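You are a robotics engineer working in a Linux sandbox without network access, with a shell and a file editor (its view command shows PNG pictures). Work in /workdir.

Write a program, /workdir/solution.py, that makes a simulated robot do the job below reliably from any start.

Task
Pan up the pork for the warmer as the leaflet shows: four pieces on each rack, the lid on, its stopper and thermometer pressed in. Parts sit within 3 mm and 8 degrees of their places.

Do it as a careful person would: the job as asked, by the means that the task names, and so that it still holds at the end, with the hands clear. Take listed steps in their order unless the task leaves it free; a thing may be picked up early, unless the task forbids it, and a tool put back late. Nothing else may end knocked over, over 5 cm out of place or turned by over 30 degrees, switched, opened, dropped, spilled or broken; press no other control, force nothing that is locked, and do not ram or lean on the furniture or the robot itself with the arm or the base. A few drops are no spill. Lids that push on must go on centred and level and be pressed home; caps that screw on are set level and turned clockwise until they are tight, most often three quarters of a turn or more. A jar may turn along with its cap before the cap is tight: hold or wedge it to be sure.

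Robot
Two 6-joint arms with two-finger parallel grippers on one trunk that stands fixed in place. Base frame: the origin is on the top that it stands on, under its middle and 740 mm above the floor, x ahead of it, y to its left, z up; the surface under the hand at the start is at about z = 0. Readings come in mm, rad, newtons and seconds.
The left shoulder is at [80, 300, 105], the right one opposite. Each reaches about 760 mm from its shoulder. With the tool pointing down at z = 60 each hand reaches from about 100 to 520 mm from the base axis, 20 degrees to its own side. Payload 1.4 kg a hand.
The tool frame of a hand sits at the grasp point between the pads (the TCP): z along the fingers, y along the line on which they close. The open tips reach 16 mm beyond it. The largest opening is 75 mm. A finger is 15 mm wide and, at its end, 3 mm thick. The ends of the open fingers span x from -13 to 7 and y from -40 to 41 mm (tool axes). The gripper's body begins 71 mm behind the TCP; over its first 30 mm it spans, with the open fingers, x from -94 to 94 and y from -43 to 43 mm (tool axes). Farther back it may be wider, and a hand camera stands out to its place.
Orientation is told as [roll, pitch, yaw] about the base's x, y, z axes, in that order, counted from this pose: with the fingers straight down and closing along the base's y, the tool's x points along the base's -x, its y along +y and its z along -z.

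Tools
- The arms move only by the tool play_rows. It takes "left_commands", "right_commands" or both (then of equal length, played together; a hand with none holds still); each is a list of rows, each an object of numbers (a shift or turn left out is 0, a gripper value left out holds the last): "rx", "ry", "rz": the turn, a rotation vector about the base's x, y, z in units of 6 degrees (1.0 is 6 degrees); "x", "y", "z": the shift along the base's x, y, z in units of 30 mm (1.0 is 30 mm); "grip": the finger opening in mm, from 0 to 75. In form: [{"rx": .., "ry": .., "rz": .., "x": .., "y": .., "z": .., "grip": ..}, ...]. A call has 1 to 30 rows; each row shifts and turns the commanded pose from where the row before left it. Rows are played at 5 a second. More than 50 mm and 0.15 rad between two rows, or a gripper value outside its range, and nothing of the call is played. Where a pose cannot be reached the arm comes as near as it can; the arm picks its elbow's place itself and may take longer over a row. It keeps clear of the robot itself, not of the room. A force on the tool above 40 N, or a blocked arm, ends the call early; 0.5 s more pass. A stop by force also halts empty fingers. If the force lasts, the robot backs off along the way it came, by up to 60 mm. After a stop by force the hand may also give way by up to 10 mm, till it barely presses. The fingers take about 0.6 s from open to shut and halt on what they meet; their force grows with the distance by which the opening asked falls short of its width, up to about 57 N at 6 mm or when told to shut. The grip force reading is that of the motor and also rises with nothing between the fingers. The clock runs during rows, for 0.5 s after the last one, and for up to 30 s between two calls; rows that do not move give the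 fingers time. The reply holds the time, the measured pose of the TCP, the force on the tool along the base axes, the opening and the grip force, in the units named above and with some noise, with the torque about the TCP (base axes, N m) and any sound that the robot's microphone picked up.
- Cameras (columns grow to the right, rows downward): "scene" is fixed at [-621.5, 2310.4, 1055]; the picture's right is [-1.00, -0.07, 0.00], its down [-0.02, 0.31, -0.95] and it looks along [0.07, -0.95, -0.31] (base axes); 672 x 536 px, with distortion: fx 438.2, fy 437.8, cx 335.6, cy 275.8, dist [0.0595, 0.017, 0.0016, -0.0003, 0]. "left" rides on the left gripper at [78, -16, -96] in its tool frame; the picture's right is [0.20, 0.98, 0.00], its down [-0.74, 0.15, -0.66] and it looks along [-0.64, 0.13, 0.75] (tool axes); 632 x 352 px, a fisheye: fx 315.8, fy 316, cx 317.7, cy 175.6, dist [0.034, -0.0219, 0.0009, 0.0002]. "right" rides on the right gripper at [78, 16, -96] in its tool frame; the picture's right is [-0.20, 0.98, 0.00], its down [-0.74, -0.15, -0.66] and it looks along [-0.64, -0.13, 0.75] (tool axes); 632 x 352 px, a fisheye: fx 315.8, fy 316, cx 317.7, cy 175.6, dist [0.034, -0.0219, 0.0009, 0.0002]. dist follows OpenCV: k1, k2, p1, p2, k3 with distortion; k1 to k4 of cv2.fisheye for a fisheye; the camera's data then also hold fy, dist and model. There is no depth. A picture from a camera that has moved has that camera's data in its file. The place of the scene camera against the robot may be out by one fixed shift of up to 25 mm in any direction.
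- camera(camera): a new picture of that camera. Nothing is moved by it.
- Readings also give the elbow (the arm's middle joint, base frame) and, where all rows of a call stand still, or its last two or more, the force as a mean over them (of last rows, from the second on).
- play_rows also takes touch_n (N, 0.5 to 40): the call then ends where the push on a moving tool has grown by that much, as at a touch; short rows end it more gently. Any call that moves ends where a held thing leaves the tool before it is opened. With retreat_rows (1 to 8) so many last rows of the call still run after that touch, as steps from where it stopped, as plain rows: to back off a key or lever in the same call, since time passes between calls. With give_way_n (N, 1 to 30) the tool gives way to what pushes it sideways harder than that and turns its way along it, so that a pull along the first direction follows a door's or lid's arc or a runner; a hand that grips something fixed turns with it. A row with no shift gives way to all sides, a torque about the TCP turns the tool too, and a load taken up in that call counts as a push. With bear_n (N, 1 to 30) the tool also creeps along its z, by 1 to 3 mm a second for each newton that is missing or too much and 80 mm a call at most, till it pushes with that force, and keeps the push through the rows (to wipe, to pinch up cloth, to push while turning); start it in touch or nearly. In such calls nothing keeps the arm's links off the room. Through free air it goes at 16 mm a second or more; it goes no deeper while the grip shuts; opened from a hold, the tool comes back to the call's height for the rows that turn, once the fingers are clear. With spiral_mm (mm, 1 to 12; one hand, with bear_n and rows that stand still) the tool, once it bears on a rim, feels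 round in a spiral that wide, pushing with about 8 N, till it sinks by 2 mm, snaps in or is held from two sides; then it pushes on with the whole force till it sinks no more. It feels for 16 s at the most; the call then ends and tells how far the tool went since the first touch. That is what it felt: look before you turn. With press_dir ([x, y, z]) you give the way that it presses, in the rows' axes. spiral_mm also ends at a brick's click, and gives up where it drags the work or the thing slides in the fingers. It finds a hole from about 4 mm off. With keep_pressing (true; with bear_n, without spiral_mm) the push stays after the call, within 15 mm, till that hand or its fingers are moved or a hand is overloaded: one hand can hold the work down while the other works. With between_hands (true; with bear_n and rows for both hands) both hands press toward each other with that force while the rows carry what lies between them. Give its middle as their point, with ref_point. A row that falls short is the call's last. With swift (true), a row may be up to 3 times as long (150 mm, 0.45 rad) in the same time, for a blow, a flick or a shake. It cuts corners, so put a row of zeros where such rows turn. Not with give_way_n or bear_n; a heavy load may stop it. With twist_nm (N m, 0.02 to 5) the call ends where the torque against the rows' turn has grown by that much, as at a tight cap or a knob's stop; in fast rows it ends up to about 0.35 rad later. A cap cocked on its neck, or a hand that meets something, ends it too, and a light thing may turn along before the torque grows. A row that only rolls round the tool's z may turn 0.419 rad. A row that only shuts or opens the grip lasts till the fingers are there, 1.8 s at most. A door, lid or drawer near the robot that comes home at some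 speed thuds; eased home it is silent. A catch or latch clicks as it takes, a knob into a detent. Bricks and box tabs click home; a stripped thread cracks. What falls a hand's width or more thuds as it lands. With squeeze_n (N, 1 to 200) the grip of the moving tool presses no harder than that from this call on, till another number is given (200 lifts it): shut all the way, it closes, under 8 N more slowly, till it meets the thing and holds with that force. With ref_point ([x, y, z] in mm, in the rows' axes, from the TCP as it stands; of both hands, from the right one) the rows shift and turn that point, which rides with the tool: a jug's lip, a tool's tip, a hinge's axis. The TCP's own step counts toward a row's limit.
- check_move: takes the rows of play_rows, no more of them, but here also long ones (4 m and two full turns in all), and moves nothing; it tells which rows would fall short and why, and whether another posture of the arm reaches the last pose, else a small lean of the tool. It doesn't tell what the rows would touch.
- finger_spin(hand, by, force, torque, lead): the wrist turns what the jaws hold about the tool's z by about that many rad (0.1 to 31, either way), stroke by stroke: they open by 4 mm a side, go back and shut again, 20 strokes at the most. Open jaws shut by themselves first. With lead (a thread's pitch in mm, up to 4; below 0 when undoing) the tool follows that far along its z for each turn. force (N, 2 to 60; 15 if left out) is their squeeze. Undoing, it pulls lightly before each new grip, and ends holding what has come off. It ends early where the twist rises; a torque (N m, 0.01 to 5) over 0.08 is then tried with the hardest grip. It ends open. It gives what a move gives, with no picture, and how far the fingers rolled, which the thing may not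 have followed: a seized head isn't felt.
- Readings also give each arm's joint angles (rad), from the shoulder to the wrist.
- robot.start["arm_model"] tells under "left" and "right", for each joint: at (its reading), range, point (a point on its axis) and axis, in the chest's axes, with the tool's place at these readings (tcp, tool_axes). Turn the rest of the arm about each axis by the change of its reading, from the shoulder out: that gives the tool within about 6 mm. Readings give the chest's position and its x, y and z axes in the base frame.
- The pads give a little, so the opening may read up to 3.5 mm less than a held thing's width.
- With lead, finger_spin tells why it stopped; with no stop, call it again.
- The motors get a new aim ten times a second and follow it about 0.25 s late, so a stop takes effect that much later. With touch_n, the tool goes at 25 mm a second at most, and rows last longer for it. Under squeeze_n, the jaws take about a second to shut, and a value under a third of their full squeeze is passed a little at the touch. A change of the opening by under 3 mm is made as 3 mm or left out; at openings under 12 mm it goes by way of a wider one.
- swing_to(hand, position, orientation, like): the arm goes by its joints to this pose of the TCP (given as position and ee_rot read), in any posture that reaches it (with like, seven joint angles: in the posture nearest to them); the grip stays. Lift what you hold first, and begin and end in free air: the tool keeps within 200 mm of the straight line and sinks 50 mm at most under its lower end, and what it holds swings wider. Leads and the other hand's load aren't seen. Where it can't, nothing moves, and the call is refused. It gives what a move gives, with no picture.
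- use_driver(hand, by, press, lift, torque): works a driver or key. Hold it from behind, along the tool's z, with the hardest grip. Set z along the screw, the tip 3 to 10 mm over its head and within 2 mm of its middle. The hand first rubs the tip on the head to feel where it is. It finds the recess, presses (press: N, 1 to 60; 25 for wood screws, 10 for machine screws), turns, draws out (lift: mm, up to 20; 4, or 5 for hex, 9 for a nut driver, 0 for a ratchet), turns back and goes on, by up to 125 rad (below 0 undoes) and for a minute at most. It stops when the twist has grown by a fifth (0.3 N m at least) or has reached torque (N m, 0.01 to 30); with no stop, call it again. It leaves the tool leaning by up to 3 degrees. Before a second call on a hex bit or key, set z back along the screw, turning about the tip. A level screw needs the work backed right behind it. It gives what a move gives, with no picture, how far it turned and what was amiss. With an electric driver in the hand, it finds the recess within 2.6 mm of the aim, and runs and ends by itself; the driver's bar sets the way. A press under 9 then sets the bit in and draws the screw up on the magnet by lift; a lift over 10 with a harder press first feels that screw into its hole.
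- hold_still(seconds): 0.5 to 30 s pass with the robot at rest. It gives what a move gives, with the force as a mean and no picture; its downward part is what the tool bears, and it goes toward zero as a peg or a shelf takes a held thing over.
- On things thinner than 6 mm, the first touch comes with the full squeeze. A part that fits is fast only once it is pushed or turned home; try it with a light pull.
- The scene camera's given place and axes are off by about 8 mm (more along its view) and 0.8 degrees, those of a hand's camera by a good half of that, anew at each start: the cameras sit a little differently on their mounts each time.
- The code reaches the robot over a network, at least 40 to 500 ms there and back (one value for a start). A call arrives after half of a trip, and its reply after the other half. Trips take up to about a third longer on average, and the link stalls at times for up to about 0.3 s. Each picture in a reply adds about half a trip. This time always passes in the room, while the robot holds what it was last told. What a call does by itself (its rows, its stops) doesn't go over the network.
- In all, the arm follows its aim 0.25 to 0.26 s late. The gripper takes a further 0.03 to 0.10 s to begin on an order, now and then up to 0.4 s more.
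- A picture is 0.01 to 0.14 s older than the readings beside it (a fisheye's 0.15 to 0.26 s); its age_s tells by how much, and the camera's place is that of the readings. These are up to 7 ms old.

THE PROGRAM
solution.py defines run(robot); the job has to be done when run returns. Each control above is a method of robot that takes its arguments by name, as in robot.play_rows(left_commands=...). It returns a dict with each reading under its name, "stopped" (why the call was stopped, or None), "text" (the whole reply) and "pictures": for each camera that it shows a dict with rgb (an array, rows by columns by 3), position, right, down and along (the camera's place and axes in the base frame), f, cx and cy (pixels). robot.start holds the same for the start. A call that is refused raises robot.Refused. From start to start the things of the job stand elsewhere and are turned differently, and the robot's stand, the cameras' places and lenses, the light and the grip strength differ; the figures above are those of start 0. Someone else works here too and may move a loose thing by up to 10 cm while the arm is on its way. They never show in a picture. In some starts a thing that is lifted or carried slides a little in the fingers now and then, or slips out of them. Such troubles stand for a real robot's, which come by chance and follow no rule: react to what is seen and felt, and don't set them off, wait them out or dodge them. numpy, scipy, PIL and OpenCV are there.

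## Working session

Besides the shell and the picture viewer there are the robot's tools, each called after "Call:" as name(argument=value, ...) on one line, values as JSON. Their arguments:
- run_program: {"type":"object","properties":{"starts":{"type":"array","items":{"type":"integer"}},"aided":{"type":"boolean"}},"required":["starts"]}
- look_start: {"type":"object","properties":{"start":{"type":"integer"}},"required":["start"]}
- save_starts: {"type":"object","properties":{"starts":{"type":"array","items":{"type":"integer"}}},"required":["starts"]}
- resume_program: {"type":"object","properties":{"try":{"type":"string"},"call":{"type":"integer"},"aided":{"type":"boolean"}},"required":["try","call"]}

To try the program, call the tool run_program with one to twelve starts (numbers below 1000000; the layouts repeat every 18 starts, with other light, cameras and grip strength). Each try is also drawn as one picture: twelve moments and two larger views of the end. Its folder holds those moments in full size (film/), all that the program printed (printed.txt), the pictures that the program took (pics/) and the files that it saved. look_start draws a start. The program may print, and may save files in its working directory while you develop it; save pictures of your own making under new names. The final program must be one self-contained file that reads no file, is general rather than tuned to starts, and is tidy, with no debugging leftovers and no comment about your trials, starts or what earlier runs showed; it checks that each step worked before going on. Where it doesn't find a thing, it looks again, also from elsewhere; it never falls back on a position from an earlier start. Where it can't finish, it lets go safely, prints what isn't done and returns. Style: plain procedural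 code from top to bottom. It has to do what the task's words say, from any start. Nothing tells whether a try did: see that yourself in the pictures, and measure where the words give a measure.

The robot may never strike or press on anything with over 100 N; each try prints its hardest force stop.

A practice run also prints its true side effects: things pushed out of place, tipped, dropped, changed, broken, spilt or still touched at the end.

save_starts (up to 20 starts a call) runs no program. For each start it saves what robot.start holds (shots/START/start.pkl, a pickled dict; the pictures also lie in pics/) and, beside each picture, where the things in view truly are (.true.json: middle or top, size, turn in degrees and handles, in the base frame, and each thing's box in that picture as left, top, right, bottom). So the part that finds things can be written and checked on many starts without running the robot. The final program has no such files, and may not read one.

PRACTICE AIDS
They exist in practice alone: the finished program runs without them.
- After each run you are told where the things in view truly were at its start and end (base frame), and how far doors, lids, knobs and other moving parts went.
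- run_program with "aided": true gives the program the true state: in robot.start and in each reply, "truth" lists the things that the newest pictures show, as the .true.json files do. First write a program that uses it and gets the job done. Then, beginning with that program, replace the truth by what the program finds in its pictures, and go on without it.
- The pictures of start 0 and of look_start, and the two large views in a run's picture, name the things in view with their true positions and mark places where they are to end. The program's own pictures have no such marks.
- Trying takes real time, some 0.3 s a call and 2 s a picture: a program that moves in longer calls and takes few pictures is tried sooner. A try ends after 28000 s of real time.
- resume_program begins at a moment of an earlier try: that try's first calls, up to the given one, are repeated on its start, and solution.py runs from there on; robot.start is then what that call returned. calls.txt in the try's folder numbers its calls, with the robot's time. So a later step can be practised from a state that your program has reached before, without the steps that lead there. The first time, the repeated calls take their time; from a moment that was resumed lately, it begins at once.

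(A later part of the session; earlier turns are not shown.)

```bash
cd /workdir; cat src/k_handle.py; cat dev/shim.py dev/mk.sh dev/a1.py dev/snap.py dev/sum.py dev/acc.py; ls; ls dev
```

```text
# ------------------------------------------------------------------ taking and setting down

SET_DOWN = np.array([2.5, 2.5, 2.0, 1.5 * DEG, 1.5 * DEG, 3 * DEG])


def goal_of(thing, place):
    """Of the poses that are right at a place, the one that heads most nearly as the thing does."""
    goals = pose_of(place) @ thing.kind.turns
    return goals[np.argmax(goals[:, :3, 0] @ thing.pose[:3, 0])]


def misfit(thing):
    """How far a thing is from its place: sideways, in height and in angle."""
    step = difference(thing.pose, goal_of(thing, thing.place))
    return np.array([length(step[:2]), abs(step[2]), length(step[3:5] if thing.kind.period == 0 else step[3:])])


def grasp(world, plan):
    """Close the fingers on a thing and take up its weight; false if it did not lie as the plan had it."""
    arm, thing, planned = plan.arm, plan.thing, plan.thing.pose
    kind, suspicion = thing.kind, suspected_roll(thing)
    make_room(world, arm)
    travel(world, arm, joints_for(arm, planned @ plan.grasp @ BACKED_OFF), plan.opening)
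    loosen(world, thing, WANDER * 2)
    look(world, arm, thing)
    if not thing.seen:
        raise Setback(f"the {kind.name} is not seen before the hand")
    change = difference(thing.pose @ plan.grasp, planned @ plan.grasp)
    if not thing.checked or length(change[:3]) > 9 or length(change[3:]) > 10 * DEG:
        return False
    slide(world, arm, thing.pose @ plan.grasp @ shift(0, 0, -30))
    slide(world, arm, thing.pose @ plan.grasp, 8, touch_n=20)
    if is_exact(kind):
        look(world, arm)
    if not thing.checked or not settle(world, arm, thing.pose @ plan.grasp, 1.2):
        raise Setback(f"the fingers did not get round the {kind.name}")
    grip(world, arm, 0, kind.squeeze)
    if not -5 < arm.opening - kind.width < 6:
        raise Setback(f"the fingers closed to {arm.opening:.0f} mm on the {kind.name}")
    if kind is PORK:
        note_pinch(arm, thing)
    if suspected_roll(thing) != suspicion:
        grip(world, arm, plan.opening)
        back_off(world, arm)
        loosen(world, thing, SET_DOWN)
        thing.checked = False
        return False
    miss = difference(inverse(tool_pose(arm)) @ thing.pose @ plan.grasp, np.eye(4))
    thing.grip = thing.first_grip = nudge(np.eye(4), miss * [1, 0, 1, 0, 1, 0]) @ inverse(plan.grasp) @ rolled(plan.roll)
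    move(world, thing, tool_pose(arm) @ thing.grip)
    if kind is PORK and not note_mottle(world, arm, thing):
        raise Setback("the pork is not seen between the fingers")
    arm.held, thing.place = thing, None
    take_weight(world, arm)
    return True


def bring(world, arm, place, opening):
    """Carry the held thing to above a place, and on if the place is seen to have moved."""
    thing = arm.held
    for _ in range(3):
        expected = pose_of(place)
        way = access(world, arm, thing, expected, Record(poses=inverse(thing.grip)[None], opening=opening, leeway=4), place.rise)
        if not is_possible(way):
            raise Setback(f"the {thing.kind.name} can't be set down as it is held")
        travel(world, arm, joints_for(arm, way.lifts[0] @ expected @ way.turns[0] @ inverse(thing.grip)))
        look(world, arm, place.parent if place.parent and place.parent.kind in (PAN, LID) else None)
        if length(pose_of(place)[:3, 3] - expected[:3, 3]) < 10:
            return settle(world, arm, way.lifts[0] @ goal_of(thing, place) @ inverse(thing.grip), 2.5)
    raise Setback(f"the place of the {thing.kind.name} keeps moving")


def lower(world, arm, place):
    """Lower the held thing onto a place, or press it in."""
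    thing, kind = arm.held, arm.held.kind

    def tool_at(height):
        return shift(z=height) @ goal_of(thing, place) @ inverse(thing.grip)

    slide(world, arm, tool_at(kind.engages), 10, touch_n=20)
    look(world, arm)
    if not settle(world, arm, tool_at(kind.engages)):
        raise Setback(f"the {kind.name} meets something above its place")
    slide(world, arm, tool_at(1), 5)
    if not (kind.press and place.parent):
        settle(world, arm, tool_at(1))
    elif thing.pose[2, 3] - pose_of(place)[2, 3] > 14:
        raise Setback(f"the {kind.name} missed its hole")
    else:
        thing.snapped = press(world, arm, 1.5 * kind.press)


def back_off(world, arm):
    """Draw the hand back from its work, as far as the arm can."""
    tool = tool_pose(arm)
    with suppress(Setback):
        slide(world, arm, tool @ shift(0, 0, -25), 10)
        slide(world, arm, tool @ BACKED_OFF)


def release(world, arm, place, opening):
    """Let go of the held thing at a place, draw back and look at it."""
    thing, arm.held = arm.held, None
    forget(world, thing, shift(*thing.pose[:2, 3], pose_of(place)[2, 3]) @ turn(2, heading(thing.pose)), SET_DOWN)
    thing.place, thing.lay = place if place.parent else None, thing.pose[:3, 3]
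    grip(world, arm, opening)
    back_off(world, arm)
    look(world, arm, thing)


def still_holds(world, arm):
    note(world, world.robot.hold_still(seconds=0.5))
    return arm.held and -5 < arm.opening - arm.held.kind.width < 6


def set_down(world, plan, close_by):
    """Put the held thing at its place or, if that fails, at some free spot."""
    arm, thing = plan.arm, plan.thing
    for place in chain([plan.place] * 3, islice(free_spots(world, thing), 30)):
        before = tool_pose(arm)
        try:
            if not close_by:
                bring(world, arm, place, plan.opening)
            lower(world, arm, place)
        except Setback as setback:
            print("setback:", setback)
            close_by = False
            if not still_holds(world, arm):
                raise
            if length((tool_pose(arm) - before)[:3, 3]) > 3:
                arm.failures.append(tool_pose(arm))
                with suppress(Setback):
                    slide(world, arm, shift(z=30) @ tool_pose(arm))
        else:
            return release(world, arm, place, plan.opening)
    raise Setback(f"no spot for the {thing.kind.name}")


def carry_out(world, plan):
    """Take a thing to a place; one that is nearly there is only lifted a little."""
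    arm, thing = plan.arm, plan.thing
    close_by = thing.place is plan.place and np.all(misfit(thing) < (10, 8, 12 * DEG))
    if grasp(world, plan):
        thing.corrections += close_by
        if not close_by:
            slide(world, arm, plan.lift @ tool_pose(arm), 12)
        set_down(world, plan, close_by)
        odds = roll_odds(thing)
        if plan.roll or not thing.seen:
            inspect(world, thing)
        if plan.roll:
            thing.odds = odds_after_tipping(odds, plan.roll)


def touch_down(world, arm):
    """Lower the hand until what it holds rests on something."""
    with suppress(Setback):
        while settle(world, arm, shift(z=-12) @ tool_pose(arm), 4):
            pass


def recover(world, plan):
    """Let go after a setback, draw the hand back and find the thing again."""
    arm, thing = plan.arm, plan.thing
    arm.failures.append(tool_pose(arm))
    if arm.held:
        if still_holds(world, arm):
            touch_down(world, arm)
        elif thing.kind is PORK:
            tumble(thing, 0.4)
        arm.held = None
        forget(world, thing, shift(*thing.pose[:2, 3]) @ turn(2, heading(thing.pose)), NEAR)
    if thing.pose is not None:
        with suppress(Setback):
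            grip(world, arm, plan.opening)
        if distance_to(obstacles(world), tool_pose(arm)[None, :3, 3], 30)[0] < 30:
            back_off(world, arm)
        loosen(world, thing, SET_DOWN)
        inspect(world, thing)


def attempt(world, plan):
    try:
        carry_out(world, plan)
    except Setback as setback:
        print("setback:", setback)
        recover(world, plan)




# ---- development shim
import pickle as _pk, time as _tm, io as _io, os as _os, traceback as _tb
_RESUME = None
_MODE = None
_CAP = 1500
_KINDS = {k.name: k for k in WANTED}
_NAME = {'pan': 'small roaster pan', 'low rack': 'low pan rack', 'tall rack': 'tall pan rack', 'lid': 'domed pan lid', 'grate': 'cooling grate', 'pork': 'pork piece', 'stopper': 'vent stopper', 'thermometer': 'pan thermometer', 'leaflet': 'leaflet'}
class _P(_pk.Pickler):
    def persistent_id(s, o):
        if o is Record: return 'Record'
        if isinstance(o, _Proxy): return 'robot'
        if isinstance(o, Record) and hasattr(o, 'slabs'): return o.name
def _dumps(w):
    b = _io.BytesIO(); _P(b).dump(w); return b.getvalue()
def _loads(b, robot=None):
    u = _pk.Unpickler(_io.BytesIO(b)); u.persistent_load = lambda k: Record if k == 'Record' else robot if k == 'robot' else _KINDS[k]; return u.load()
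_D = Record(world=None, robot=None, out=None, clock=0)
def _say(*a):
    if _D.out: print(f'[{_D.robot.n} {_D.clock:.0f}s]', *a, file=_D.out, flush=True)
class _Proxy:
    def __init__(s, robot):
        s._r = robot; s.start = robot.start; s.Refused = robot.Refused; s.n = 0; s.truth = []; s.all = []
        s.f = open('log.pkl', 'wb'); s._put('start', {}, robot.start)
    def _put(s, name, args, r):
        d = {k: v for k, v in r.items() if k != 'pictures'}
        d['pictures'] = {h: {k: v for k, v in p.items() if k != 'rgb'} for h, p in r.get('pictures', {}).items()}
        if name == 'camera' and _D.world is not None and hasattr(_D.world, 'table'): d['world'] = _dumps(_D.world)
        if name == 'camera': s.truth = r.get('truth', []); s.all = s.truth + s.all
        _D.clock = r.get('clock', _D.clock); s.last = d
        _pk.dump((s.n, name, args, d), s.f); s.f.flush()
    def __getattr__(s, name):
        def call(**k):
            s.n += 1
            if _D.clock > _CAP: _say('CAP'); _print('dev cap'); raise SystemExit
            try: r = getattr(s._r, name)(**k)
            except s.Refused as e:
                _say('REFUSED', name, e); raise
            s._put(name, k, r)
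            if r.get('stopped') or 'out of reach' in r.get('text', '') or 'heard' in r.get('text', ''): _say('  TEXT', r.get('stopped'), '|', [l for l in r['text'].split('\n') if not l.startswith(('left_', 'right_', 'chest', 'clock', 'left joints', 'right joints', 'stopped'))], [r[h + '_wrist_force'] for h in SIDE if h + '_commands' in k])
            return r
        return call
def _true(w, t, pool=None):
    c = middle(t.kind, w.gauge @ t.pose)
    us = [u for u in (pool or _D.robot.truth) if u['name'] == _NAME.get(t.kind.name)]
    return min(us, key=lambda u: length(c - u['centre'])) if us else None
def _err(w, t, pool=None):
    u = _true(w, t, pool)
    if u is None: return 'no truth'
    p = w.gauge @ t.pose; e = middle(t.kind, p) - u['centre']; dy = ((heading(p) / DEG - u['yaw'] + 90) % 180 - 90) * (t.kind.period > 0)
    return f"err {(turn(2, -heading(p))[:3, :3] @ e).round(1)} yaw {dy:.1f} tilt {np.arccos(min(p[2, 2], 1)) / DEG:.0f}/{u['tilt']}"
def _true_misfit(w, t):
    u, v = _true(w, t), _true(w, t.place.parent, _D.robot.all)
    if u is None or v is None: return ''
    y = heading(w.gauge @ t.place.parent.pose); y += ((v['yaw'] * DEG - y + np.pi / 2) % np.pi - np.pi / 2) * (abs((v['yaw'] * DEG - y + np.pi / 2) % np.pi - np.pi / 2) > .7 * DEG)
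    rel = turn(2, -y)[:3, :3] @ (np.array(u['centre']) - v['centre'])
    return f"TRUE off {(rel[:2] - t.place.offset[:2, 3]).round(1)} z {u['foot_top_z']} yaw {(u['yaw'] - (y + heading(t.place.offset)) / DEG + 90) % 180 - 90:.0f} tilt {u['tilt']}"
def _wrap(name):
    def deco(f):
        g = globals()[name]; globals()[name] = lambda *a, **k: f(g, *a, **k)
    return deco
@_wrap('new_world')
def _(g, robot):
    _D.world = g(robot); _D.world.gauge = np.eye(4)
    if _RESUME:
        f = open(_RESUME[0] + '/log.pkl', 'rb')
        while True:
            n, name, a, d = _pk.load(f)
            if n > _RESUME[1]: break
            if 'world' in d: b = d['world']
            if n == _RESUME[1]: break
        _D.world = _loads(b, robot)
        if 'left_position' in robot.start: note(_D.world, robot.start)
    return _D.world
@_wrap('steps_of_the_leaflet')
def _(g, w):
    new = g(w)
    if hasattr(w, 'steps'):
        for a, b in zip(sum(w.steps, []), sum(new, [])): vars(a).update(vars(b))
    else: w.steps = new
    return w.steps
@_wrap('survey')
def _(g, w):
    if _RESUME: return
    g(w); A, B = [], []
    for t in w.things:
        if t.pose is not None and t.kind in (PAN, GRATE, LOW_RACK, TALL_RACK, LID) and _true(w, t, _D.robot.all): A.append(t.pose[:2, 3]); B.append(_true(w, t, _D.robot.all)['centre'][:2])
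    if len(A) > 2:
        A = np.array(A); B = np.array(B); a = A - A.mean(0); b = B - B.mean(0)
        w.gauge = shift(*B.mean(0)) @ turn(2, np.arctan2((a[:, 0] * b[:, 1] - a[:, 1] * b[:, 0]).sum(), (a * b).sum())) @ shift(*-A.mean(0))
    _say('SURVEY cpu %.0f' % _tm.process_time(), [t.kind.name for t in missing(w)])
    for t in w.things:
        if t.pose is not None: _say('   ', t.kind.name, t.pose[:3, 3].round(), round(heading(t.pose) / DEG), _err(w, t, _D.robot.all))
@_wrap('attempt')
def _(g, w, p):
    T = p.thing.pose @ p.grasp; u = _true(w, p.thing, _D.robot.all)
    _say('PLAN', p.arm.hand, p.thing.kind.name, w.things.index(p.thing), p.thing.pose[:3, 3].round(), '->', pose_of(p.place)[:3, 3].round(), ('TIP%+d' % (p.roll / DEG) if p.roll else '' if p.place.parent else 'RELAY'), 'cost %.1f lean %.0f tilt %.0f' % (p.cost, np.arccos(-T[2, 2]) / DEG, np.arcsin(T[2, 1]) / DEG), 'true', u and u['tilt'], 'cpu %.0f' % _tm.process_time())
    return g(w, p)
@_wrap('clearing')
def _(g, w, t):
    r = g(w, t); _say('CLEARING', t.kind.name, len(r)); return r
@_wrap('note_pinch')
def _(g, arm, t):
    b = roll_odds(t); g(arm, t); _say('  PINCH', arm.opening, (100 * b).round().astype(int), (100 * roll_odds(t)).round().astype(int))
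_fits = []
@_wrap('examine')
def _(g, w, v, t, *a):
    f = g(w, v, t, *a); _fits.append((t, f)); return f
@_wrap('refit_grip')
def _(g, w, v, t):
    before = t.grip; r = g(w, v, t); d = difference(t.grip, before); _say('  held', r, d[:3].round(1), (d[3:] / DEG).round(1), _err(w, t)); return r
@_wrap('track_grip')
def _(g, v, t):
    r = g(v, t); d = difference(t.grip @ inverse(t.first_grip), np.eye(4)); _say('  track', r, d[[0, 2]].round(1), round(d[4] / DEG), _err(_D.world, t)); return r
@_wrap('note_mottle')
def _(g, w, arm, t):
    r = g(w, arm, t); _say('  mottle', r, len(t.marks), _err(w, t)); return r
@_wrap('press')
def _(g, w, arm, *a):
    t = arm.held; p = t.pose; n = _D.robot.n; r = g(w, arm, *a); _say('PRESS', r, 'calls', _D.robot.n - n, 'from z %.1f' % p[2, 3], 'moved', (t.pose - p)[:3, 3].round(1)); return r
@_wrap('follow')
def _(g, w, v, t):
    b = t.pose; r = g(w, v, t); _say('  FOLLOW', t.kind.name, w.things.index(t), r, (t.pose - b)[:3, 3].round(1), _err(w, t)); return r
@_wrap('look')
def _(g, w, arm, wanted=None):
    _fits.clear(); v = g(w, arm, wanted)
    _say('  look', ' '.join(f"{t.kind.name[:3]}{'' if f.good else '!'}:{f.share:.1f}/{f.score:.2f}/{f.surprise:.0f}" for t, f in _fits if f.share > .15), '|', wanted and f'{wanted.kind.name} {wanted.seen} {_err(w, wanted)}')
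    return v
@_wrap('settle')
def _(g, w, arm, tool, *a):
    e0 = difference(tool_pose(arm), tool); n = _D.robot.n; r = g(w, arm, tool, *a); e = difference(tool_pose(arm), tool)
    _say('  settle', _D.robot.n - n, '' if r else 'BLOCKED', e0[:3].round(1), e[:3].round(1), '%.1f deg' % (length(e[3:]) / DEG), _D.robot.last.get(arm.hand + '_wrist_force')); return r
@_wrap('grip')
def _(g, w, arm, *a):
    g(w, arm, *a); _say('  grip', a, arm.opening, _D.robot.last[arm.hand + '_grip_force'])
@_wrap('release')
def _(g, w, arm, *a):
    t = arm.held; g(w, arm, *a)
    if t.place: _say('PLACED', t.kind.name, (misfit(t) / [1, 1, DEG]).round(1), _true_misfit(w, t))
@_wrap('inspect')
def _(g, w, t):
    b = _err(w, t, _D.robot.all[:0]); g(w, t)
    if t.pose is not None: _say('INSPECT', t.kind.name, w.things.index(t), b, '=>', _err(w, t), *(((misfit(t) / [1, 1, DEG]).round(1), _true_misfit(w, t)) if t.place else ()))
@_wrap('measure_pork')
def _(g, w, v, t):
    r = g(w, v, t); _say('  MEASURE', (inverse(t.pose) @ v.camera)[:3, 3].round(), (100 * roll_odds(t)).round().astype(int)); return r
@_wrap('assemble')
def _(g, w):
    if _MODE == 'lid':
        choose_lid_heading(w, [s[0] for s in steps_of_the_leaflet(w)[4:]])
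        for places in steps_of_the_leaflet(w)[4:]:
            if not fill(w, places): break
        return []
    return g(w)
@_wrap('recover')
def _(g, *a):
    _say('RECOVER', _tb.format_exc().strip().split('\n')[-1]); return g(*a)
@_wrap('best_twin')
def _(g, v, k, p, h):
    r = g(v, k, p, h)
    if _D.world and hasattr(_D.world, 'table') and not np.allclose(r[0], np.eye(4)): _say('  TWIN', k.name, r[0][:2, 3], round(r[1].score, 2))
    return r
_print = print
def print(*a, **k):
    if not k: _say('PRINT', *a)
    if k or not a[0].startswith('setback'): _print(*a, **k)
_run = run
def run(robot):
    np.set_printoptions(precision=2, suppress=True, linewidth=200)
    t = _tm.time(); _D.robot = _Proxy(robot); _D.out = open('dev.txt', 'w')
    try: _run(_D.robot)
    except SystemExit: pass
    except BaseException: _say(_tb.format_exc()); raise
    _say('END real %.0f s, cpu %.0f s' % (_tm.time() - t, _tm.process_time()))
#!/bin/bash
# [MODE=x] mk.sh [run call] : development build;  mk.sh final : clean build
cd /workdir
cat src/[a-y]_*.py > solution.py
[ "$1" = final ] && exit
cat dev/shim.py >> solution.py
[ -n "$1" ] && sed -i "s|^_RESUME = None|_RESUME = ('/workdir/runs/$1', $2)|" solution.py
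[ -n "$CAP" ] && sed -i "s|^_CAP = .*|_CAP = $CAP|" solution.py
[ -n "$MODE" ] && sed -i "s|^_MODE = None|_MODE = '$MODE'|" solution.py
python3 -c "import solution"
from snap import *
import sys
np.set_printoptions(legacy='1.25',precision=2,suppress=True,linewidth=200)
def why(w,arm,thing,pose,family,rise=None):
    kind=thing.kind;around=obstacles(w,thing)+[(mount(other_arm(w,arm).hand),PARKED_ARM)]
    names=['table','wall','post','mountL','mountR']+[t.kind.name for t in w.things if t is not thing and t.pose is not None]+['parked']
    tools=pose@kind.turns[:,None]@family.poses;out=[]
    for T in tools.reshape(-1,4,4):
        S=T@stroke(shift(),difference(BACKED_OFF,shift()));J=joints_for(arm,S);room=joint_room(J).min()
        if room<-.0: continue
        g=[clearance(arm,J,[s],family.opening).min() for s in around];i=np.argmin(g)
        Jl=joints_for(arm,shift(z=rise or 45)@T)
        out.append((round(min(g),1),names[i],round(room,2),int(np.minimum(J-JOINT_LOW,JOINT_HIGH-J).min(0).argmin()),'lift',round(float(joint_room(Jl)),2),'z',T[:3,2].round(2)))
    return sorted(out,key=lambda o:-min(o[0]/100,o[2]))
if __name__=='__main__':
    run=sys.argv[1];w,arm,rgb,T=snap(run,int(sys.argv[2]));t=w.things[int(sys.argv[3])];print(t.kind.name,t.pose[:3,3],heading(t.pose)/DEG)
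    pl=[p for s in w.steps for p in s if p.kind is t.kind and not any(o.place is p for o in w.things)]
    for a in w.arms.values():
      for f in t.kind.families:
        print(a.hand,'take',np.isfinite(access(w,a,t,t.pose,f).costs).sum(),why(w,a,t,t.pose,f)[:3])
        for p in pl[:1]: print(a.hand,'give',np.isfinite(access(w,a,t,pose_of(p),f,p.rise).costs).sum(),why(w,a,t,pose_of(p),f,p.rise)[:3])
from lib import *
import io
_KINDS={k.name:k for k in WANTED}
NAME={'pan':'small roaster pan','low rack':'low pan rack','tall rack':'tall pan rack','lid':'domed pan lid','grate':'cooling grate','pork':'pork piece','stopper':'vent stopper','thermometer':'pan thermometer','leaflet':'leaflet'}
def loads(b,robot=None):
    u=pickle.Unpickler(io.BytesIO(b));u.persistent_load=lambda k:Record if k=='Record' else robot if k=='robot' else _KINDS[k];return u.load()
_R={}
def snaps(run):
    if run not in _R:
        L=[e for e in entries('/workdir/runs/'+run) if e[1]=='camera' and e[2]['camera']!='scene'];files=pics('/workdir/runs/'+run)
        files=files[len(files)-len(L):]
        _R[run]={n:(a['camera'],d,f) for (n,_,a,d),f in zip(L,files) if 'world' in d}
    return _R[run]
def snap(run,n):
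    """world as it was before the picture of call n, its arm, the picture and the truth"""
    h,d,f=snaps(run)[n];rgb=cv2.imread(f)[...,::-1].copy()
    w=loads(d['world'],Record(camera=lambda camera:{'pictures':{camera:{'rgb':rgb}}}));return w,w.arms[h],rgb,d.get('truth',[])
def one(w,kind): return [t for t in w.things if t.kind is kind][0]
def true_of(w,t,T):
    us=[u for u in T if u['name']==NAME.get(t.kind.name)];c=middle(t.kind,w.gauge@t.pose)
    return min(us,key=lambda u:length(c-u['centre'])) if us else None
def label(im,s): cv2.putText(im,str(s),(5,im.shape[0]-8),0,.7,(0,255,255),2);return im
if __name__=='__main__':
    import sys
    kinds=[_KINDS[k.replace('_',' ')] for k in sys.argv[1].split(',')];ims=[]
    for a in sys.argv[2:]:
        if 'start' in a: run=a;continue
        w,arm,rgb,T=snap(run,int(a));v=look(w,arm);aim(w,v);sets=[]
        for t in w.things:
            if t.kind in kinds and t.pose is not None:
                f=fit(v,t.kind,t.pose,np.diag([.3,.3,.3,.002,.002,.002])**2,blinds(w,t))
                if hasattr(f,'edges'): sets.append((f.edges,f.found))
        ims.append(label(show(rgb,sets,v.camera,1.5),a))
    grid(ims,2)
# sum.py prefix : one line per try
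import sys,glob,re,collections
for p in sorted(glob.glob(f'/workdir/runs/{sys.argv[1]}_*'),key=lambda p:int(p.split('start')[1])):
    L=open(p+'/dev.txt').read().split('\n');last={};c=collections.Counter()
    for l in L:
        m=re.search(r'INSPECT (.*?) (\d+) .*TRUE off \[\s*(\S+)\s+(\S+?)\s*\] z \[(.*?)\] yaw (\S+) tilt (\S+)',l)
        if m: last[int(m[2])]=(m[1],(float(m[3])**2+float(m[4])**2)**.5,abs(int(m[6])),int(m[7]))
        if '] PLAN' in l: c['tip' if 'TIP' in l else 'relay' if 'RELAY' in l else 'plan']+=1
        if 'PRINT' in l: c['set']+=1
        if 'left the tool' in l and 'TEXT' in l: c['drop']+=1
    pk=[v for v in last.values() if v[0]=='pork']
    print(p.split('/')[-1][4:],dict(c),'| pork',' '.join('%.1f'%v[1]+('/y%d'%v[2] if v[2]>4 else '')+('/T%d'%v[3] if v[3]>4 else '') for v in pk),'|',' '.join('%s %.1f'%(v[0][:3],v[1])+('/T%d'%v[3] if v[3]>3 else '') for v in last.values() if v[0]!='pork'),'|',[l for l in L if 'END' in l][-1:][0][1:].replace('END real','') if any('END' in l for l in L) else 'no end')
import sys,glob,re,numpy as np
np.set_printoptions(legacy='1.25',precision=1,suppress=True,linewidth=200)
R=[]
for p in sorted(sum([glob.glob(f'/workdir/runs/{a}_*') for a in sys.argv[1:]],[])):
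    L=open(p+'/dev.txt').read().split('\n');last={};n={}
    for l in L:
        m=re.search(r'^\[(\d+) .*INSPECT pork (\d+) .*=> err \[(.*?)\].*?/\d+ \[(.*?)\] TRUE off \[(.*?)\] z \[(.*?),',l)
        if m: i=int(m[2]);n[i]=n.get(i,0)+1;last[i]=[int(p.split('start')[1]),i,int(m[1]),n[i],*map(float,m[3].split()),float(m[4].split()[0]),*map(float,m[5].split()),float(m[6])]
    R+=last.values()
R=np.array(R);d=np.hypot(R[:,8],R[:,9]);print(len(R),'rms off across/along',R[:,8].std().round(2),R[:,9].std().round(2),'est err along/across',R[:,4].std().round(2),R[:,5].std().round(2),'own misfit rms',np.sqrt((R[:,7]**2).mean()).round(2),'inspections',R[:,3].mean())
print('start i call n | est err along across z | own | true across along | z');print(R[d>2.4])
print([(t,(d>t).sum()) for t in(1.5,2,2.5,3,3.5)])
dev
pics
runs
shots
solution.py
src
start0
v
a1.py
a2.py
a3.py
a4.py
a5.py
a6.py
a7.py
a8.py
a9.py
acc.py
b1.py
b2.py
ba.pkl
ba.py
c1.py
cal_start11.pkl
cal_start4.pkl
cam.py
cv1.py
d1.py
d10.py
d11.py
d12.py
d13.py
d2.py
d3.py
d4.py
d5.py
d6.py
d7.py
d8.py
d9.py
data.py
e1.py
e2.py
e3.py
e4.py
e5.py
e6.py
e7.py
e8.py
ed.py
f1.py
f2.py
f3.py
f4.py
fr1.py
fr2.py
fr3.py
fr4.py
g1.py
g2.py
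g3.py
g4.py
g5.py
geo.py
h.py
h2.py
items.py
k1.py
k10.py
k2.py
k3.py
k4.py
k5.py
k6.py
k7.py
k8.py
k9.py
kin.py
layouts.py
lcal.pkl
lcal.py
lcal2.pkl
lcal2.py
leaf.py
lfit.py
lfit2.py
lib.py
logs.py
m.py
mk.sh
mont.py
mount.py
moves.py
mt2.py
o1.py
p1.py
p2.py
p3.py
p4.py
p5.py
pinch.npy
q1.py
q2.py
q3.py
q4.py
q5.py
q6.py
q7.py
q8.py
r.py
s1.py
s2.py
sc1.py
sc2.py
sets.pkl
sets.py
shim.py
snap.py
sum.py
sv.py
sv2.py
sv3.py
sv4.py
t.py
t1.py
t10.py
t2.py
t3.py
t4.py
t5.py
t6.py
t7.py
t8.py
t9.py
th1.py
th2.py
tr.py
tr1.py
u1.py
u2.py
u3.py
u4.py
u5.py
u6.py
u7.py
u8.py
u9.py
v.py
views.pkl
w1.py
w2.py
w3.py
w4.py
w5.py
w6.py
w7.py
w8.py
ws.py
xlib.py
z.py
```

```bash
cd /workdir; cat dev/lib.py | head -60; cat dev/ed.py; export OMP_NUM_THREADS=1; python3 dev/a1.py 016_start45 45 2; python3 dev/a1.py 016_start46 457 14; python3 dev/a1.py 016_start48 848 15
```

```text
import glob as _g
for _f in sorted(_g.glob('/workdir/src/[a-y]_*.py')): exec(compile(open(_f).read(),_f,'exec'))
from logs import *
def show(rgb,sets,camera,sc=2,gamma=.6):
    im=cv2.resize((255*(rgb[...,::-1]/255)**gamma).astype(np.uint8),None,fx=sc,fy=sc,interpolation=cv2.INTER_CUBIC)
    for P,good in sets:
        for u,g in zip(project(carry(inverse(camera),P[:,:3])),np.broadcast_to(good,len(P))):
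            cv2.circle(im,tuple(np.round(((u+.5)*sc-.5)*8).astype(int).tolist()),8,(0,255,0) if g>.4 else (255,0,255),-1,cv2.LINE_AA,3)
    return im
def grey(rgb): return cv2.GaussianBlur(np.log(rgb.astype(np.float32).mean(2)+12),(0,0),.7)
def bundle(items,build,G,sig,iters=(2.,1.5,1.,.8,.7),prior=None,verbose=True):
    """items: records with view,pose,spread,key; refine shape parameters G with a free pose per item"""
    keys=[k for k in G if sig.get(k,sig.get('*'))];G=dict(G);G0=dict(G);S=np.array([sig.get(k,sig.get('*')) for k in keys])
    for it in items: it.pose0=it.pose.copy()
    for width in iters:
        H=np.diag(1/S**2.);g=-np.array([G[k]-G0[k] for k in keys])/S**2.;back=[];sc=[];cache={}
        for it in items:
            if it.key not in cache:
                E0=build(G,it.key);D=[]
                for k in keys:
                    E=build({**G,k:G[k]+1e-3},it.key);D.append((E[:,:3]-E0[:,:3])/1e-3 if len(E)==len(E0) else E0[:,:3]*0)
                cache[it.key]=E0,np.array(D)
            E0,D=cache[it.key];E=edges_of(Record(edges=E0,bodies=[]),it.pose,it.view.camera);seen=in_sight(it.view,E,getattr(it,'screens',()))
            if seen.sum()<12: continue
            st,J=profiles(it.view,E[seen],it.pose[:3,3],np.ceil(3*width));off,wt=peaks(st)
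            b=wt*np.exp(-.5*(off/width)**2);tot=b.sum(1);tr=tot/(tot+.15);y=(b*off).sum(1)/(tot+1e-9);it.edges=E[seen];it.found=b.max(1);it.seen=seen;sc.append(it.found.mean())
            K=np.einsum('kni,ni->nk',D[:,seen]@it.pose[:3,:3].T,J[:,:3]);F=np.linalg.inv(it.spread)
            A=np.linalg.inv(F+J.T@(J*tr[:,None]));B=J.T@(K*tr[:,None]);a=J.T@(tr*y)-F@difference(it.pose,it.pose0)
            H+=K.T@(K*tr[:,None])-B.T@A@B;g+=K.T@(tr*y)-B.T@A@a;back.append((it,A,B,a))
        d=np.linalg.solve(H,g)*1.3
        for k,v in zip(keys,d): G[k]+=v
        for it,A,B,a in back: it.pose=nudge(it.pose,A@(a*1.3-B@d))
        if verbose: print(width,np.mean(sc).round(3),end='; ')
    print({k:round(float(G[k]),2) for k in G});return G
def sub(f,*pairs):
    f=f if '/' in f else '/workdir/src/'+f
    s=open(f).read()
    for a,b in pairs:
        assert s.count(a)==1,(f,a,s.count(a))
        s=s.replace(a,b)
    open(f,'w').write(s)
def between(f,a,b,new):
    f=f if '/' in f else '/workdir/src/'+f
    s=open(f).read();i=s.index(a);j=s.index(b,i) if b else len(s)
    open(f,'w').write(s[:i]+new+s[j:])
low rack [192.9  380.52   0.02] 89.30593434156202
left take 0 [(13.5, 'mountL', 0.03, 3, 'lift', 0.12, 'z', array([-0.41,  0.01, -0.91])), (-1.0, 'mountL', 0.11, 3, 'lift', 0.19, 'z', array([-0.28,  0.  , -0.96])), (-12.1, 'mountL', 0.17, 3, 'lift', 0.26, 'z', array([-0.14,  0.  , -0.99]))]
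left give 6 [(18.1, 'pan', 0.34, 3, 'lift', 0.29, 'z', array([ 0.14, -0.  , -0.99])), (18.0, 'pan', 0.27, 3, 'lift', 0.21, 'z', array([ 0.,  0., -1.])), (18.1, 'pan', 0.18, 3, 'lift', 0.13, 'z', array([-0.14,  0.  , -0.99]))]
right take 0 []
right give 8 [(18.1, 'pan', 0.27, 5, 'lift', 0.25, 'z', array([ 0.14, -0.  , -0.99])), (18.1, 'pan', 0.32, 3, 'lift', 0.25, 'z', array([ 0.28, -0.01, -0.96])), (18.1, 'pan', 0.26, 3, 'lift', 0.19, 'z', array([ 0.14, -0.  , -0.99]))]
pork [257.12   0.09   4.72] -179.13975312802336
left take 0 [(-4.6, 'pan', 0.01, 3, 'lift', 0.07, 'z', array([-0.17,  0.15, -0.97])), (-4.9, 'pan', 0.11, 5, 'lift', 0.14, 'z', array([ 0.  ,  0.16, -0.99])), (-5.0, 'pan', 0.21, 5, 'lift', 0.21, 'z', array([ 0.18,  0.16, -0.97]))]
left give 3 [(2.4, 'tall rack', 0.19, 3, 'lift', 0.27, 'z', array([ 0.17,  0.01, -0.98])), (2.3, 'tall rack', 0.1, 3, 'lift', 0.17, 'z', array([ 0.,  0., -1.])), (0.9, 'tall rack', 0.07, 3, 'lift', 0.14, 'z', array([-0.01,  0.17, -0.98]))]
left take 0 [(-4.1, 'pan', 0.06, 5, 'lift', 0.1, 'z', array([ 0.  , -0.02, -1.  ])), (-4.2, 'pan', 0.6, 3, 'lift', 0.68, 'z', array([ 0.5 , -0.01, -0.86])), (-4.2, 'pan', 0.52, 3, 'lift', 0.58, 'z', array([ 0.35, -0.01, -0.94]))]
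left give 26 [(12.4, 'tall rack', 0.15, 3, 'lift', 0.23, 'z', array([ 0.17,  0.01, -0.98])), (9.3, 'tall rack', 0.11, 3, 'lift', 0.2, 'z', array([ 0.17,  0.18, -0.97])), (8.4, 'tall rack', 0.16, 3, 'lift', 0.24, 'z', array([ 0.17,  0.01, -0.98]))]
right take 0 [(-5.2, 'pan', 0.01, 5, 'lift', 0.03, 'z', array([ 0.18,  0.16, -0.97])), (-5.3, 'pan', 0.73, 3, 'lift', 0.78, 'z', array([ 0.34,  0.15, -0.93])), (-5.3, 'pan', 0.49, 3, 'lift', 0.54, 'z', array([ 0.  ,  0.16, -0.99]))]
right give 0 []
right take 0 [(-3.6, 'pan', 0.84, 3, 'lift', 0.89, 'z', array([-0.  ,  0.48, -0.87])), (-3.7, 'pan', 0.82, 3, 'lift', 0.87, 'z', array([-0.  ,  0.48, -0.87])), (-3.8, 'pan', 0.7, 2, 'lift', 0.84, 'z', array([ 0.34,  0.46, -0.82]))]
right give 0 [(-28.3, 'parked', 0.14, 5, 'lift', -1.0, 'z', array([-0.02,  0.5 , -0.87])), (-36.2, 'parked', 0.07, 2, 'lift', -1.0, 'z', array([-0.19,  0.49, -0.85])), (-41.5, 'parked', 0.16, 5, 'lift', -1.0, 'z', array([-0.02,  0.5 , -0.87]))]
stopper [581.31  15.28   1.06] 0.012117872940139976
left take 0 [(2.7, 'holder', 0.17, 2, 'lift', -1.0, 'z', array([ 0.62,  0.22, -0.76])), (1.1, 'holder', 0.37, 2, 'lift', 0.08, 'z', array([ 0.66,  0.23, -0.71])), (0.9, 'holder', 0.18, 2, 'lift', -1.0, 'z', array([ 0.54, -0.  , -0.84]))]
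left give 9 [(8.8, 'lid', 0.1, 3, 'lift', 0.4, 'z', array([ 0.59, -0.34, -0.73])), (8.8, 'lid', 0.11, 3, 'lift', 0.36, 'z', array([ 0.55, -0.32, -0.77])), (8.8, 'lid', 0.11, 3, 'lift', 0.33, 'z', array([ 0.5 , -0.29, -0.82]))]
right take 0 [(3.1, 'holder', 0.34, 2, 'lift', -0.02, 'z', array([ 0.57,  0.2 , -0.8 ])), (2.7, 'holder', 0.56, 2, 'lift', 0.38, 'z', array([ 0.62,  0.22, -0.76])), (1.1, 'holder', 0.73, 2, 'lift', 0.59, 'z', array([ 0.66,  0.23, -0.71]))]
right give 0 []
```

```bash
cd /workdir; python3 dev/sum.py 016; ls runs | tail -30; cat dev/k1.py
```

```text
start36 {'plan': 19, 'relay': 6, 'tip': 9, 'set': 4} | pork 1.6 1.0 1.9 1.7 0.4 1.1 2.6 0.4 | low 1.0 tal 0.0 lid 1.0 sto 1.0 the 0.4 | 809 1331s]  3817 s, cpu 168 s
start37 {'plan': 13, 'relay': 5, 'tip': 4} | pork 1.4 1.9 1.0 2.1 1.4 1.6 0.2 2.1 | low 0.0 tal 0.0 lid 2.0 sto 0.6 the 0.5 | 625 1027s]  3035 s, cpu 125 s
start40 {'plan': 19, 'relay': 3, 'tip': 3, 'set': 1} | pork 2.2 1.7 2.0 0.7 1.0 3.6 0.7 1.5 | low 1.0 tal 1.0 lid 2.2 sto 1.0 the 0.5 | 675 1257s]  3616 s, cpu 165 s
start41 {'plan': 18, 'tip': 3, 'relay': 3} | pork 0.6 2.1 1.6 1.3 0.9 0.7 1.6 1.3 | low 0.0 tal 1.0 lid 1.0 sto 1.7 the 0.5 | 654 1159s]  3349 s, cpu 105 s
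start42 {'plan': 16, 'relay': 4, 'tip': 14, 'set': 1} | pork 0.1 0.8 2.8 1.1 0.9 1.3 1.3 0.9 | low 0.0 tal 1.4 lid 2.8 sto 0.6 the 0.9 | 880 1534s]  4440 s, cpu 151 s
start43 {'plan': 21, 'relay': 4, 'tip': 6, 'set': 1} | pork 1.2 1.5 0.2 2.5 1.3 1.2 2.0 1.9 | low 1.0 tal 1.0 lid 2.2 sto 0.5 the 1.5 | 846 1411s]  4053 s, cpu 131 s
start44 {'plan': 16, 'relay': 6, 'tip': 6, 'set': 4} | pork 0.1 1.8 0.7 1.0 1.5 1.0 1.7 0.4 | low 0.0 tal 1.0 lid 1.0 sto 0.8 | 869 1601s]  4620 s, cpu 250 s
start45 {'set': 7} | pork  |  | 46 115s]  368 s, cpu 48 s
start46 {'plan': 9, 'relay': 3, 'tip': 6, 'set': 4} | pork 2.0 2.2 0.9 0.0 | low 1.0 tal 1.0 | 458 996s]  2817 s, cpu 144 s
start48 {'plan': 16, 'set': 9, 'relay': 7, 'tip': 7} | pork 1.3 1.5 2.3 1.9 4.7 0.4 1.8 3.3 | low 1.4 tal 0.0 lid 2.0 | 964 1600s]  4591 s, cpu 161 s
start49 {'plan': 18, 'relay': 4, 'tip': 4, 'set': 1} | pork 2.5 1.4 0.0 2.0 0.6 1.5 0.4 1.1 | low 2.0 tal 0.0 lid 1.0 sto 1.2 the 0.9 | 717 1208s]  3602 s, cpu 115 s
start52 {'plan': 19, 'drop': 1, 'set': 1, 'relay': 4, 'tip': 10} | pork 0.8 2.1 2.8 2.1 3.4 1.2 1.3 4.0 | low 1.0 tal 1.0 lid 1.0 sto 0.6 the 0.6 | 917 1471s]  4209 s, cpu 138 s
012_start0
013_start0
014_start18
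014_start22
014_start29
014_start31
015_start19
015_start20
015_start21
015_start23
015_start24
015_start25
015_start26
015_start27
015_start28
015_start30
015_start32
015_start34
016_start36
016_start37
016_start40
016_start41
016_start42
016_start43
016_start44
016_start45
016_start46
016_start48
016_start49
016_start52
# planning only, on true layouts
from t1 import *
import json,traceback
def layout(s):
    d=pickle.load(open(f'shots/{s}/start.pkl','rb'));w=new_world(Record(start=d));T=json.load(open(f'shots/{s}/pics/000_scene.true.json'))['things']
    if os.path.exists(f'runs/006_start{s}'):
        T2=truth(f'runs/006_start{s}')
        if len(T2)>=len(T): T=T2
    for k in WANTED:
        t=add_thing(w,k)
        if k is HOLDER:
            if os.path.exists(f'/tmp/holder{s}.npy'): t.pose=np.load(f'/tmp/holder{s}.npy')
            continue
        u=[u for u in T if u['name']==NAME[k.name]]
        if not u: print('no',k.name);continue
        u=u[0];T.remove(u);h=(k.slabs[:,2]+k.slabs[:,5]).max()/2
        t.pose=shift(*u['centre'][:2],u['centre'][2]-h if k.name in SMALL else 0)@turn(2,u['yaw']*DEG)
    for a in w.arms.values(): a.joints=PARKED.copy()
    note_table(w)
    return w
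def lean(T): return round(np.arccos(-T[2,2])/DEG)
def go(w,a,q,op):
    p=route(w,a,q,op);a.joints=q;return len(p)-2
def simulate(s):
    w=layout(s);t0=time.time();out=[]
    w.steps=steps_of_the_leaflet(w)
    for t in w.things: t.checked=True
    for places in w.steps:
        if places[0].kind is LID: choose_lid_heading(w,[s[0] for s in w.steps[4:]])
        k=places[0].kind
        for _ in range(14):
            todo=[p for p in places if not any(t.place is p for t in w.things)]
            if not todo: break
            things=[t for t in w.things if t.kind is k and t.place is None and t.pose is not None]
            if not things: break
            try:
                p=next_plan(w,things,todo)
                if p is None: raise Setback('no plan')
                a=p.arm;t=p.thing;o=other_arm(w,a);go(w,o,PARKED,75);T=t.pose@p.grasp
                v1=go(w,a,joints_for(a,T@BACKED_OFF),p.opening);a.held=t;t.grip=inverse(p.grasp);a.joints=joints_for(a,p.lift@T);a.opening=t.kind.width
                g=access(w,a,t,pose_of(p.place),Record(poses=p.grasp[None],opening=p.opening),p.place.rise);P=pose_of(p.place)@g.turns[0];T2=P@p.grasp
                v2=go(w,a,joints_for(a,g.lifts[0]@T2),0);a.held=None;t.pose=P;a.joints=joints_for(a,T2@BACKED_OFF);a.opening=p.opening
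                if p.place.parent: t.place=p.place
                out.append(f"{t.kind.name[:2]}{'' if p.place.parent else '*'}{a.hand[0].upper()}{lean(T)}/{round(np.arcsin(p.grasp[2,1])/DEG)}({p.cost:.1f}){'v'*v1}{'w'*v2}")
            except Setback as e:
                out.append(f'FAIL {k.name}: {e} {a.held is not None} {a.joints}')
                for a in w.arms.values(): a.held=None;a.joints=PARKED.copy()
                things[0].place=todo[0];things[0].pose=pose_of(todo[0])
    print(s,round(time.time()-t0),' '.join(out),flush=True)
if __name__=='__main__':
    for s in sys.argv[1:]: simulate(s)
```

```bash
cd /workdir; grep -E "PLAN|PLACED|PRINT|TEXT|FOLLOW|PRESS|CLEARING|INSPECT" runs/016_start48/dev.txt | tail -42 | cut -c1-220; head -22 runs/016_start48/dev.txt | cut -c1-150
```

```text
[641 1022s]   FOLLOW pork 10 True [-7.  -9.5 -6.7] err [-5.3  1.7 -2.7] yaw -0.9 tilt 0/41
[641 1022s] INSPECT pork 10 err [-3.1 -9.8  4. ] yaw -0.3 tilt 0/41 => err [-3.2  1.6 -2.6] yaw -1.0 tilt 0/41
[641 1022s] PLAN left pork 10 [315. -66.  19.] -> [288. -34.  26.] TIP+65 cost 6.0 lean 24 tilt -22 true 41 cpu 94
[651 1040s] INSPECT pork 10 err [-3.3  1.7 -2.6] yaw -0.9 tilt 0/41 => err [-0.8  0.8 -2.6] yaw 0.1 tilt 0/41
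[651 1040s] PLAN left pork 10 [314. -65.  19.] -> [258. 156.  65.]  cost 3.2 lean 10 tilt -0 true 41 cpu 94
[661 1058s] INSPECT pork 10 err [-0.7  0.9 -2.6] yaw 0.1 tilt 0/41 => err [-0.8  0.6 -2.6] yaw 0.1 tilt 0/41
[661 1058s] PLAN left pork 10 [314. -65.  19.] -> [293. -33.  26.] TIP+65 cost 6.0 lean 24 tilt -22 true 41 cpu 97
[682 1090s] INSPECT pork 10 err [-0.3  7.   8. ] yaw 4.3 tilt 0/0 => err [-1.1  1.7  8. ] yaw 4.3 tilt 0/0
[682 1090s] PLAN left pork 10 [298. -31.  26.] -> [258. 156.  65.]  cost 3.1 lean 10 tilt 0 true 0 cpu 98
[709 1129s] PLACED pork [1.  0.2 0.7] TRUE off [0.1 0.4] z [65.0, 105.0] yaw -2 tilt 0
[709 1129s] PLAN left pork 14 [ 159. -175.    4.] -> [326. -29.  18.] RELAY cost 6.8 lean 40 tilt 0 true 124 cpu 100
[738 1173s] INSPECT pork 14 err [-1.2  0.1 -2. ] yaw 0.9 tilt 0/124 => err [-1.2 -0.7 -2. ] yaw 0.9 tilt 0/124
[738 1173s] PLAN right pork 14 [326. -29.  18.] -> [300. -44.  26.] TIP-65 cost 6.5 lean 22 tilt 22 true 124 cpu 103
[768 1222s]   FOLLOW pork 14 True [-23.1   1.9  -7.9] err [1.6 0.7 0.1] yaw -1.3 tilt 0/0
[768 1222s] INSPECT pork 14 err [-0.1 23.8  8. ] yaw -1.0 tilt 0/0 => err [1.6 0.9 0.1] yaw -1.3 tilt 0/0
[768 1222s] PLAN right pork 14 [278. -42.  18.] -> [330. -44.  26.] TIP+65 cost 6.5 lean 22 tilt -22 true 0 cpu 105
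[781 1245s] INSPECT pork 14 err [1.6 0.9 0.1] yaw -1.3 tilt 0/0 => err [ 2.3 -0.4  0.1] yaw -0.3 tilt 0/0
[781 1245s] PLAN left pork 14 [278. -43.  18.] -> [268. 219.  65.]  cost 3.6 lean 10 tilt 0 true 0 cpu 107
[808 1292s] PLACED pork [0.5 0.  0.1] TRUE off [-1.1  3.2] z [65.0, 105.0] yaw 1 tilt 0
[810 1297s] INSPECT pork 8 err [-5.4 -0.5 -0.1] yaw -0.4 tilt 0/0 => err [-5.  -1.1 -0.1] yaw -0.4 tilt 0/0 [1.5 0.3 0.2] TRUE off [-0.2  4.7] z [65.0, 105.0] yaw 1 tilt 0
[812 1299s] INSPECT pork 10 err [-2.4  0.9  0.1] yaw 1.6 tilt 0/0 => err [-1.8  0.2  0.1] yaw 1.6 tilt 0/0 [0.4 0.2 0.7] TRUE off [0.1 0.4] z [65.0, 105.0] yaw -2 tilt 0
[814 1302s] INSPECT pork 13 err [ 3.4  2.3 51.8] yaw -0.4 tilt 0/0 => err [ 2.9  0.6 -0.2] yaw 0.6 tilt 0/0 [1.4 0.4 0.3] TRUE off [0.5 1.7] z [65.0, 105.0] yaw -0 tilt 0
[816 1304s] INSPECT pork 14 err [3.8 0.3 0.1] yaw -0.7 tilt 0/0 => err [ 4.2 -0.1  0.1] yaw -0.7 tilt 0/0 [1.3 0.2 0.1] TRUE off [-1.1  3.1] z [65.0, 105.0] yaw 1 tilt 0
[819 1322s] INSPECT lid 4 err [ 1.3  1.5 -0.7] yaw -0.4 tilt 0/0 => err [ 1.3  2.1 -0.8] yaw -0.3 tilt 0/0
[819 1322s] PLAN left lid 4 [573. 237.   0.] -> [276. 259.  55.]  cost 1.0 lean 35 tilt -35 true 0 cpu 118
[830 1339s]   FOLLOW pan 0 False [0. 0. 0.] err [-0.4 -2.   0.1] yaw 0.2 tilt 0/0
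[842 1354s] PLACED lid [1.9 0.7 0.6] TRUE off [ 0.3 -2. ] z [55.0, 168.0] yaw -0 tilt 0
[846 1360s] INSPECT lid 4 err [ 0.4  1.9 -0.2] yaw 0.2 tilt 1/0 => err [0.3 1.1 0.2] yaw 0.2 tilt 1/0 [0.9 1.2 0.9] TRUE off [ 0.3 -2. ] z [55.0, 168.0] yaw -0 tilt 0
[848 1365s] INSPECT stopper 15 err [ 1.  -2.1  0.3] yaw 0.0 tilt 1/0 => err [ 1.2 -2.4  0.3] yaw 0.0 tilt 1/0
[848 1365s] CLEARING stopper 10
[851 1387s] INSPECT thermometer 16 err [ 1.8 -2.3  1.3] yaw -0.0 tilt 1/0 => err [ 1.6 -1.8  1.3] yaw -0.0 tilt 1/0
[851 1387s] CLEARING stopper 10
[851 1387s] PLAN right thermometer 16 [620. -78.   1.] -> [145. -45.   0.] RELAY cost 14.6 lean 40 tilt -1 true 0 cpu 144
[877 1437s]   FOLLOW thermometer 16 False [0. 0. 0.] err [8.4 7.  7. ] yaw -0.0 tilt 0/56
[879 1442s]   FOLLOW thermometer 16 False [0. 0. 0.] err [8.4 7.  7. ] yaw -0.0 tilt 0/56
[881 1445s]   FOLLOW thermometer 16 False [0. 0. 0.] err [8.4 7.  7. ] yaw -0.0 tilt 0/56
[883 1448s]   FOLLOW thermometer 16 False [0. 0. 0.] err [8.4 7.  7. ] yaw -0.0 tilt 0/56
[885 1452s]   FOLLOW thermometer 16 False [0. 0. 0.] err [8.4 7.  7. ] yaw -0.0 tilt 0/56
[887 1455s]   FOLLOW thermometer 16 False [0. 0. 0.] err [8.4 7.  7. ] yaw -0.0 tilt 0/56
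[928 1526s] PLAN right stopper 15 [581.  15.   1.] -> [171.  28.   0.] RELAY cost 7.3 lean 41 tilt -0 true 0 cpu 157
[954 1581s] INSPECT stopper 15 err [ 0.5 -0.1 -0.7] yaw 0.0 tilt 0/0 => err [ 0.9 -0.4 -0.8] yaw 0.0 tilt 0/0
[954 1581s] PLAN left stopper 15 [171.  27.  -0.] -> [290. 331. 127.]  cost 1.6 lean 20 tilt -0 true 0 cpu 160
[42 73s] SURVEY cpu 47 []
[42 73s]     pan [274. 259.   0.] 80 err [-0.2  0.   0.1] yaw 0.4 tilt 0/0
[42 73s]     grate [346. -98.  -0.] 90 err [ 0.   0.3 -0.1] yaw -0.1 tilt 0/0
[42 73s]     low rack [144. 579.  -0.] 26 err [-0.3  0.3 -0.8] yaw -0.1 tilt 0/0
[42 73s]     tall rack [441. 587.   0.] 90 err [ 0.  -0.1 -0.2] yaw -0.1 tilt 0/0
[42 73s]     lid [572. 238.   0.] -98 err [-0.1  0.7 -0.9] yaw -0.3 tilt 0/0
[42 73s]     holder [541. -37.  -0.] 90 no truth
[42 73s]     leaflet [648. 641.   0.] -95 err [ 1.8 -0.8  2.1] yaw 0.1 tilt 0/0
[42 73s]     pork [ 364. -163.   18.] 176 err [ 0.5 -1.  -0. ] yaw 1.4 tilt 0/0
[42 73s]     pork [ 348. -306.   -1.] 82 err [ 1.6  1.1 -1.1] yaw -0.0 tilt 0/0
[42 73s]     pork [414.  18.  17.] -3 err [ 0.5  1.3 -0.7] yaw -0.4 tilt 1/0
[42 73s]     pork [ 523. -265.    4.] 65 err [1.  2.6 1.9] yaw -1.1 tilt 1/124
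[42 73s]     pork [182. -61.   8.] 126 err [ 1.7 -0.3  0.4] yaw 2.3 tilt 12/16
[42 73s]     pork [207.  36.  13.] -177 err [-0.3 -1.5 -0.9] yaw 1.2 tilt 19/20
[42 73s]     pork [413. -60.  18.] 6 err [-1.1  0.3  0.1] yaw 2.3 tilt 1/0
[42 73s]     pork [ 161. -174.    4.] 79 err [ 2.2 -1.9  2.4] yaw 1.7 tilt 1/124
[42 73s]     stopper [580.  17.   2.] 0 err [-0.  -0.1  1.4] yaw 0.0 tilt 1/0
[42 73s]     thermometer [618. -76.   1.] 0 err [ 0.1 -0.2  0.9] yaw -0.0 tilt 2/0
[44 105s]   look low:1.0/0.77/3 tal:0.5/0.65/0 | low rack True err [-0.2  0.3 -0.8] yaw -0.0 tilt 0/0
[44 105s] INSPECT low rack 2 err [-0.3  0.3 -0.8] yaw -0.1 tilt 0/0 => err [-0.2  0.3 -0.8] yaw -0.0 tilt 0/0
[44 105s] PLAN left low rack 2 [144. 579.  -0.] -> [274. 259.   4.]  cost 0.1 lean 0 tilt -0 true 0 cpu 48
[46 111s]   look low:0.9/0.78/4 | low rack True err [ 0.  -0.4 -0.8] yaw 0.1 tilt 0/0
```

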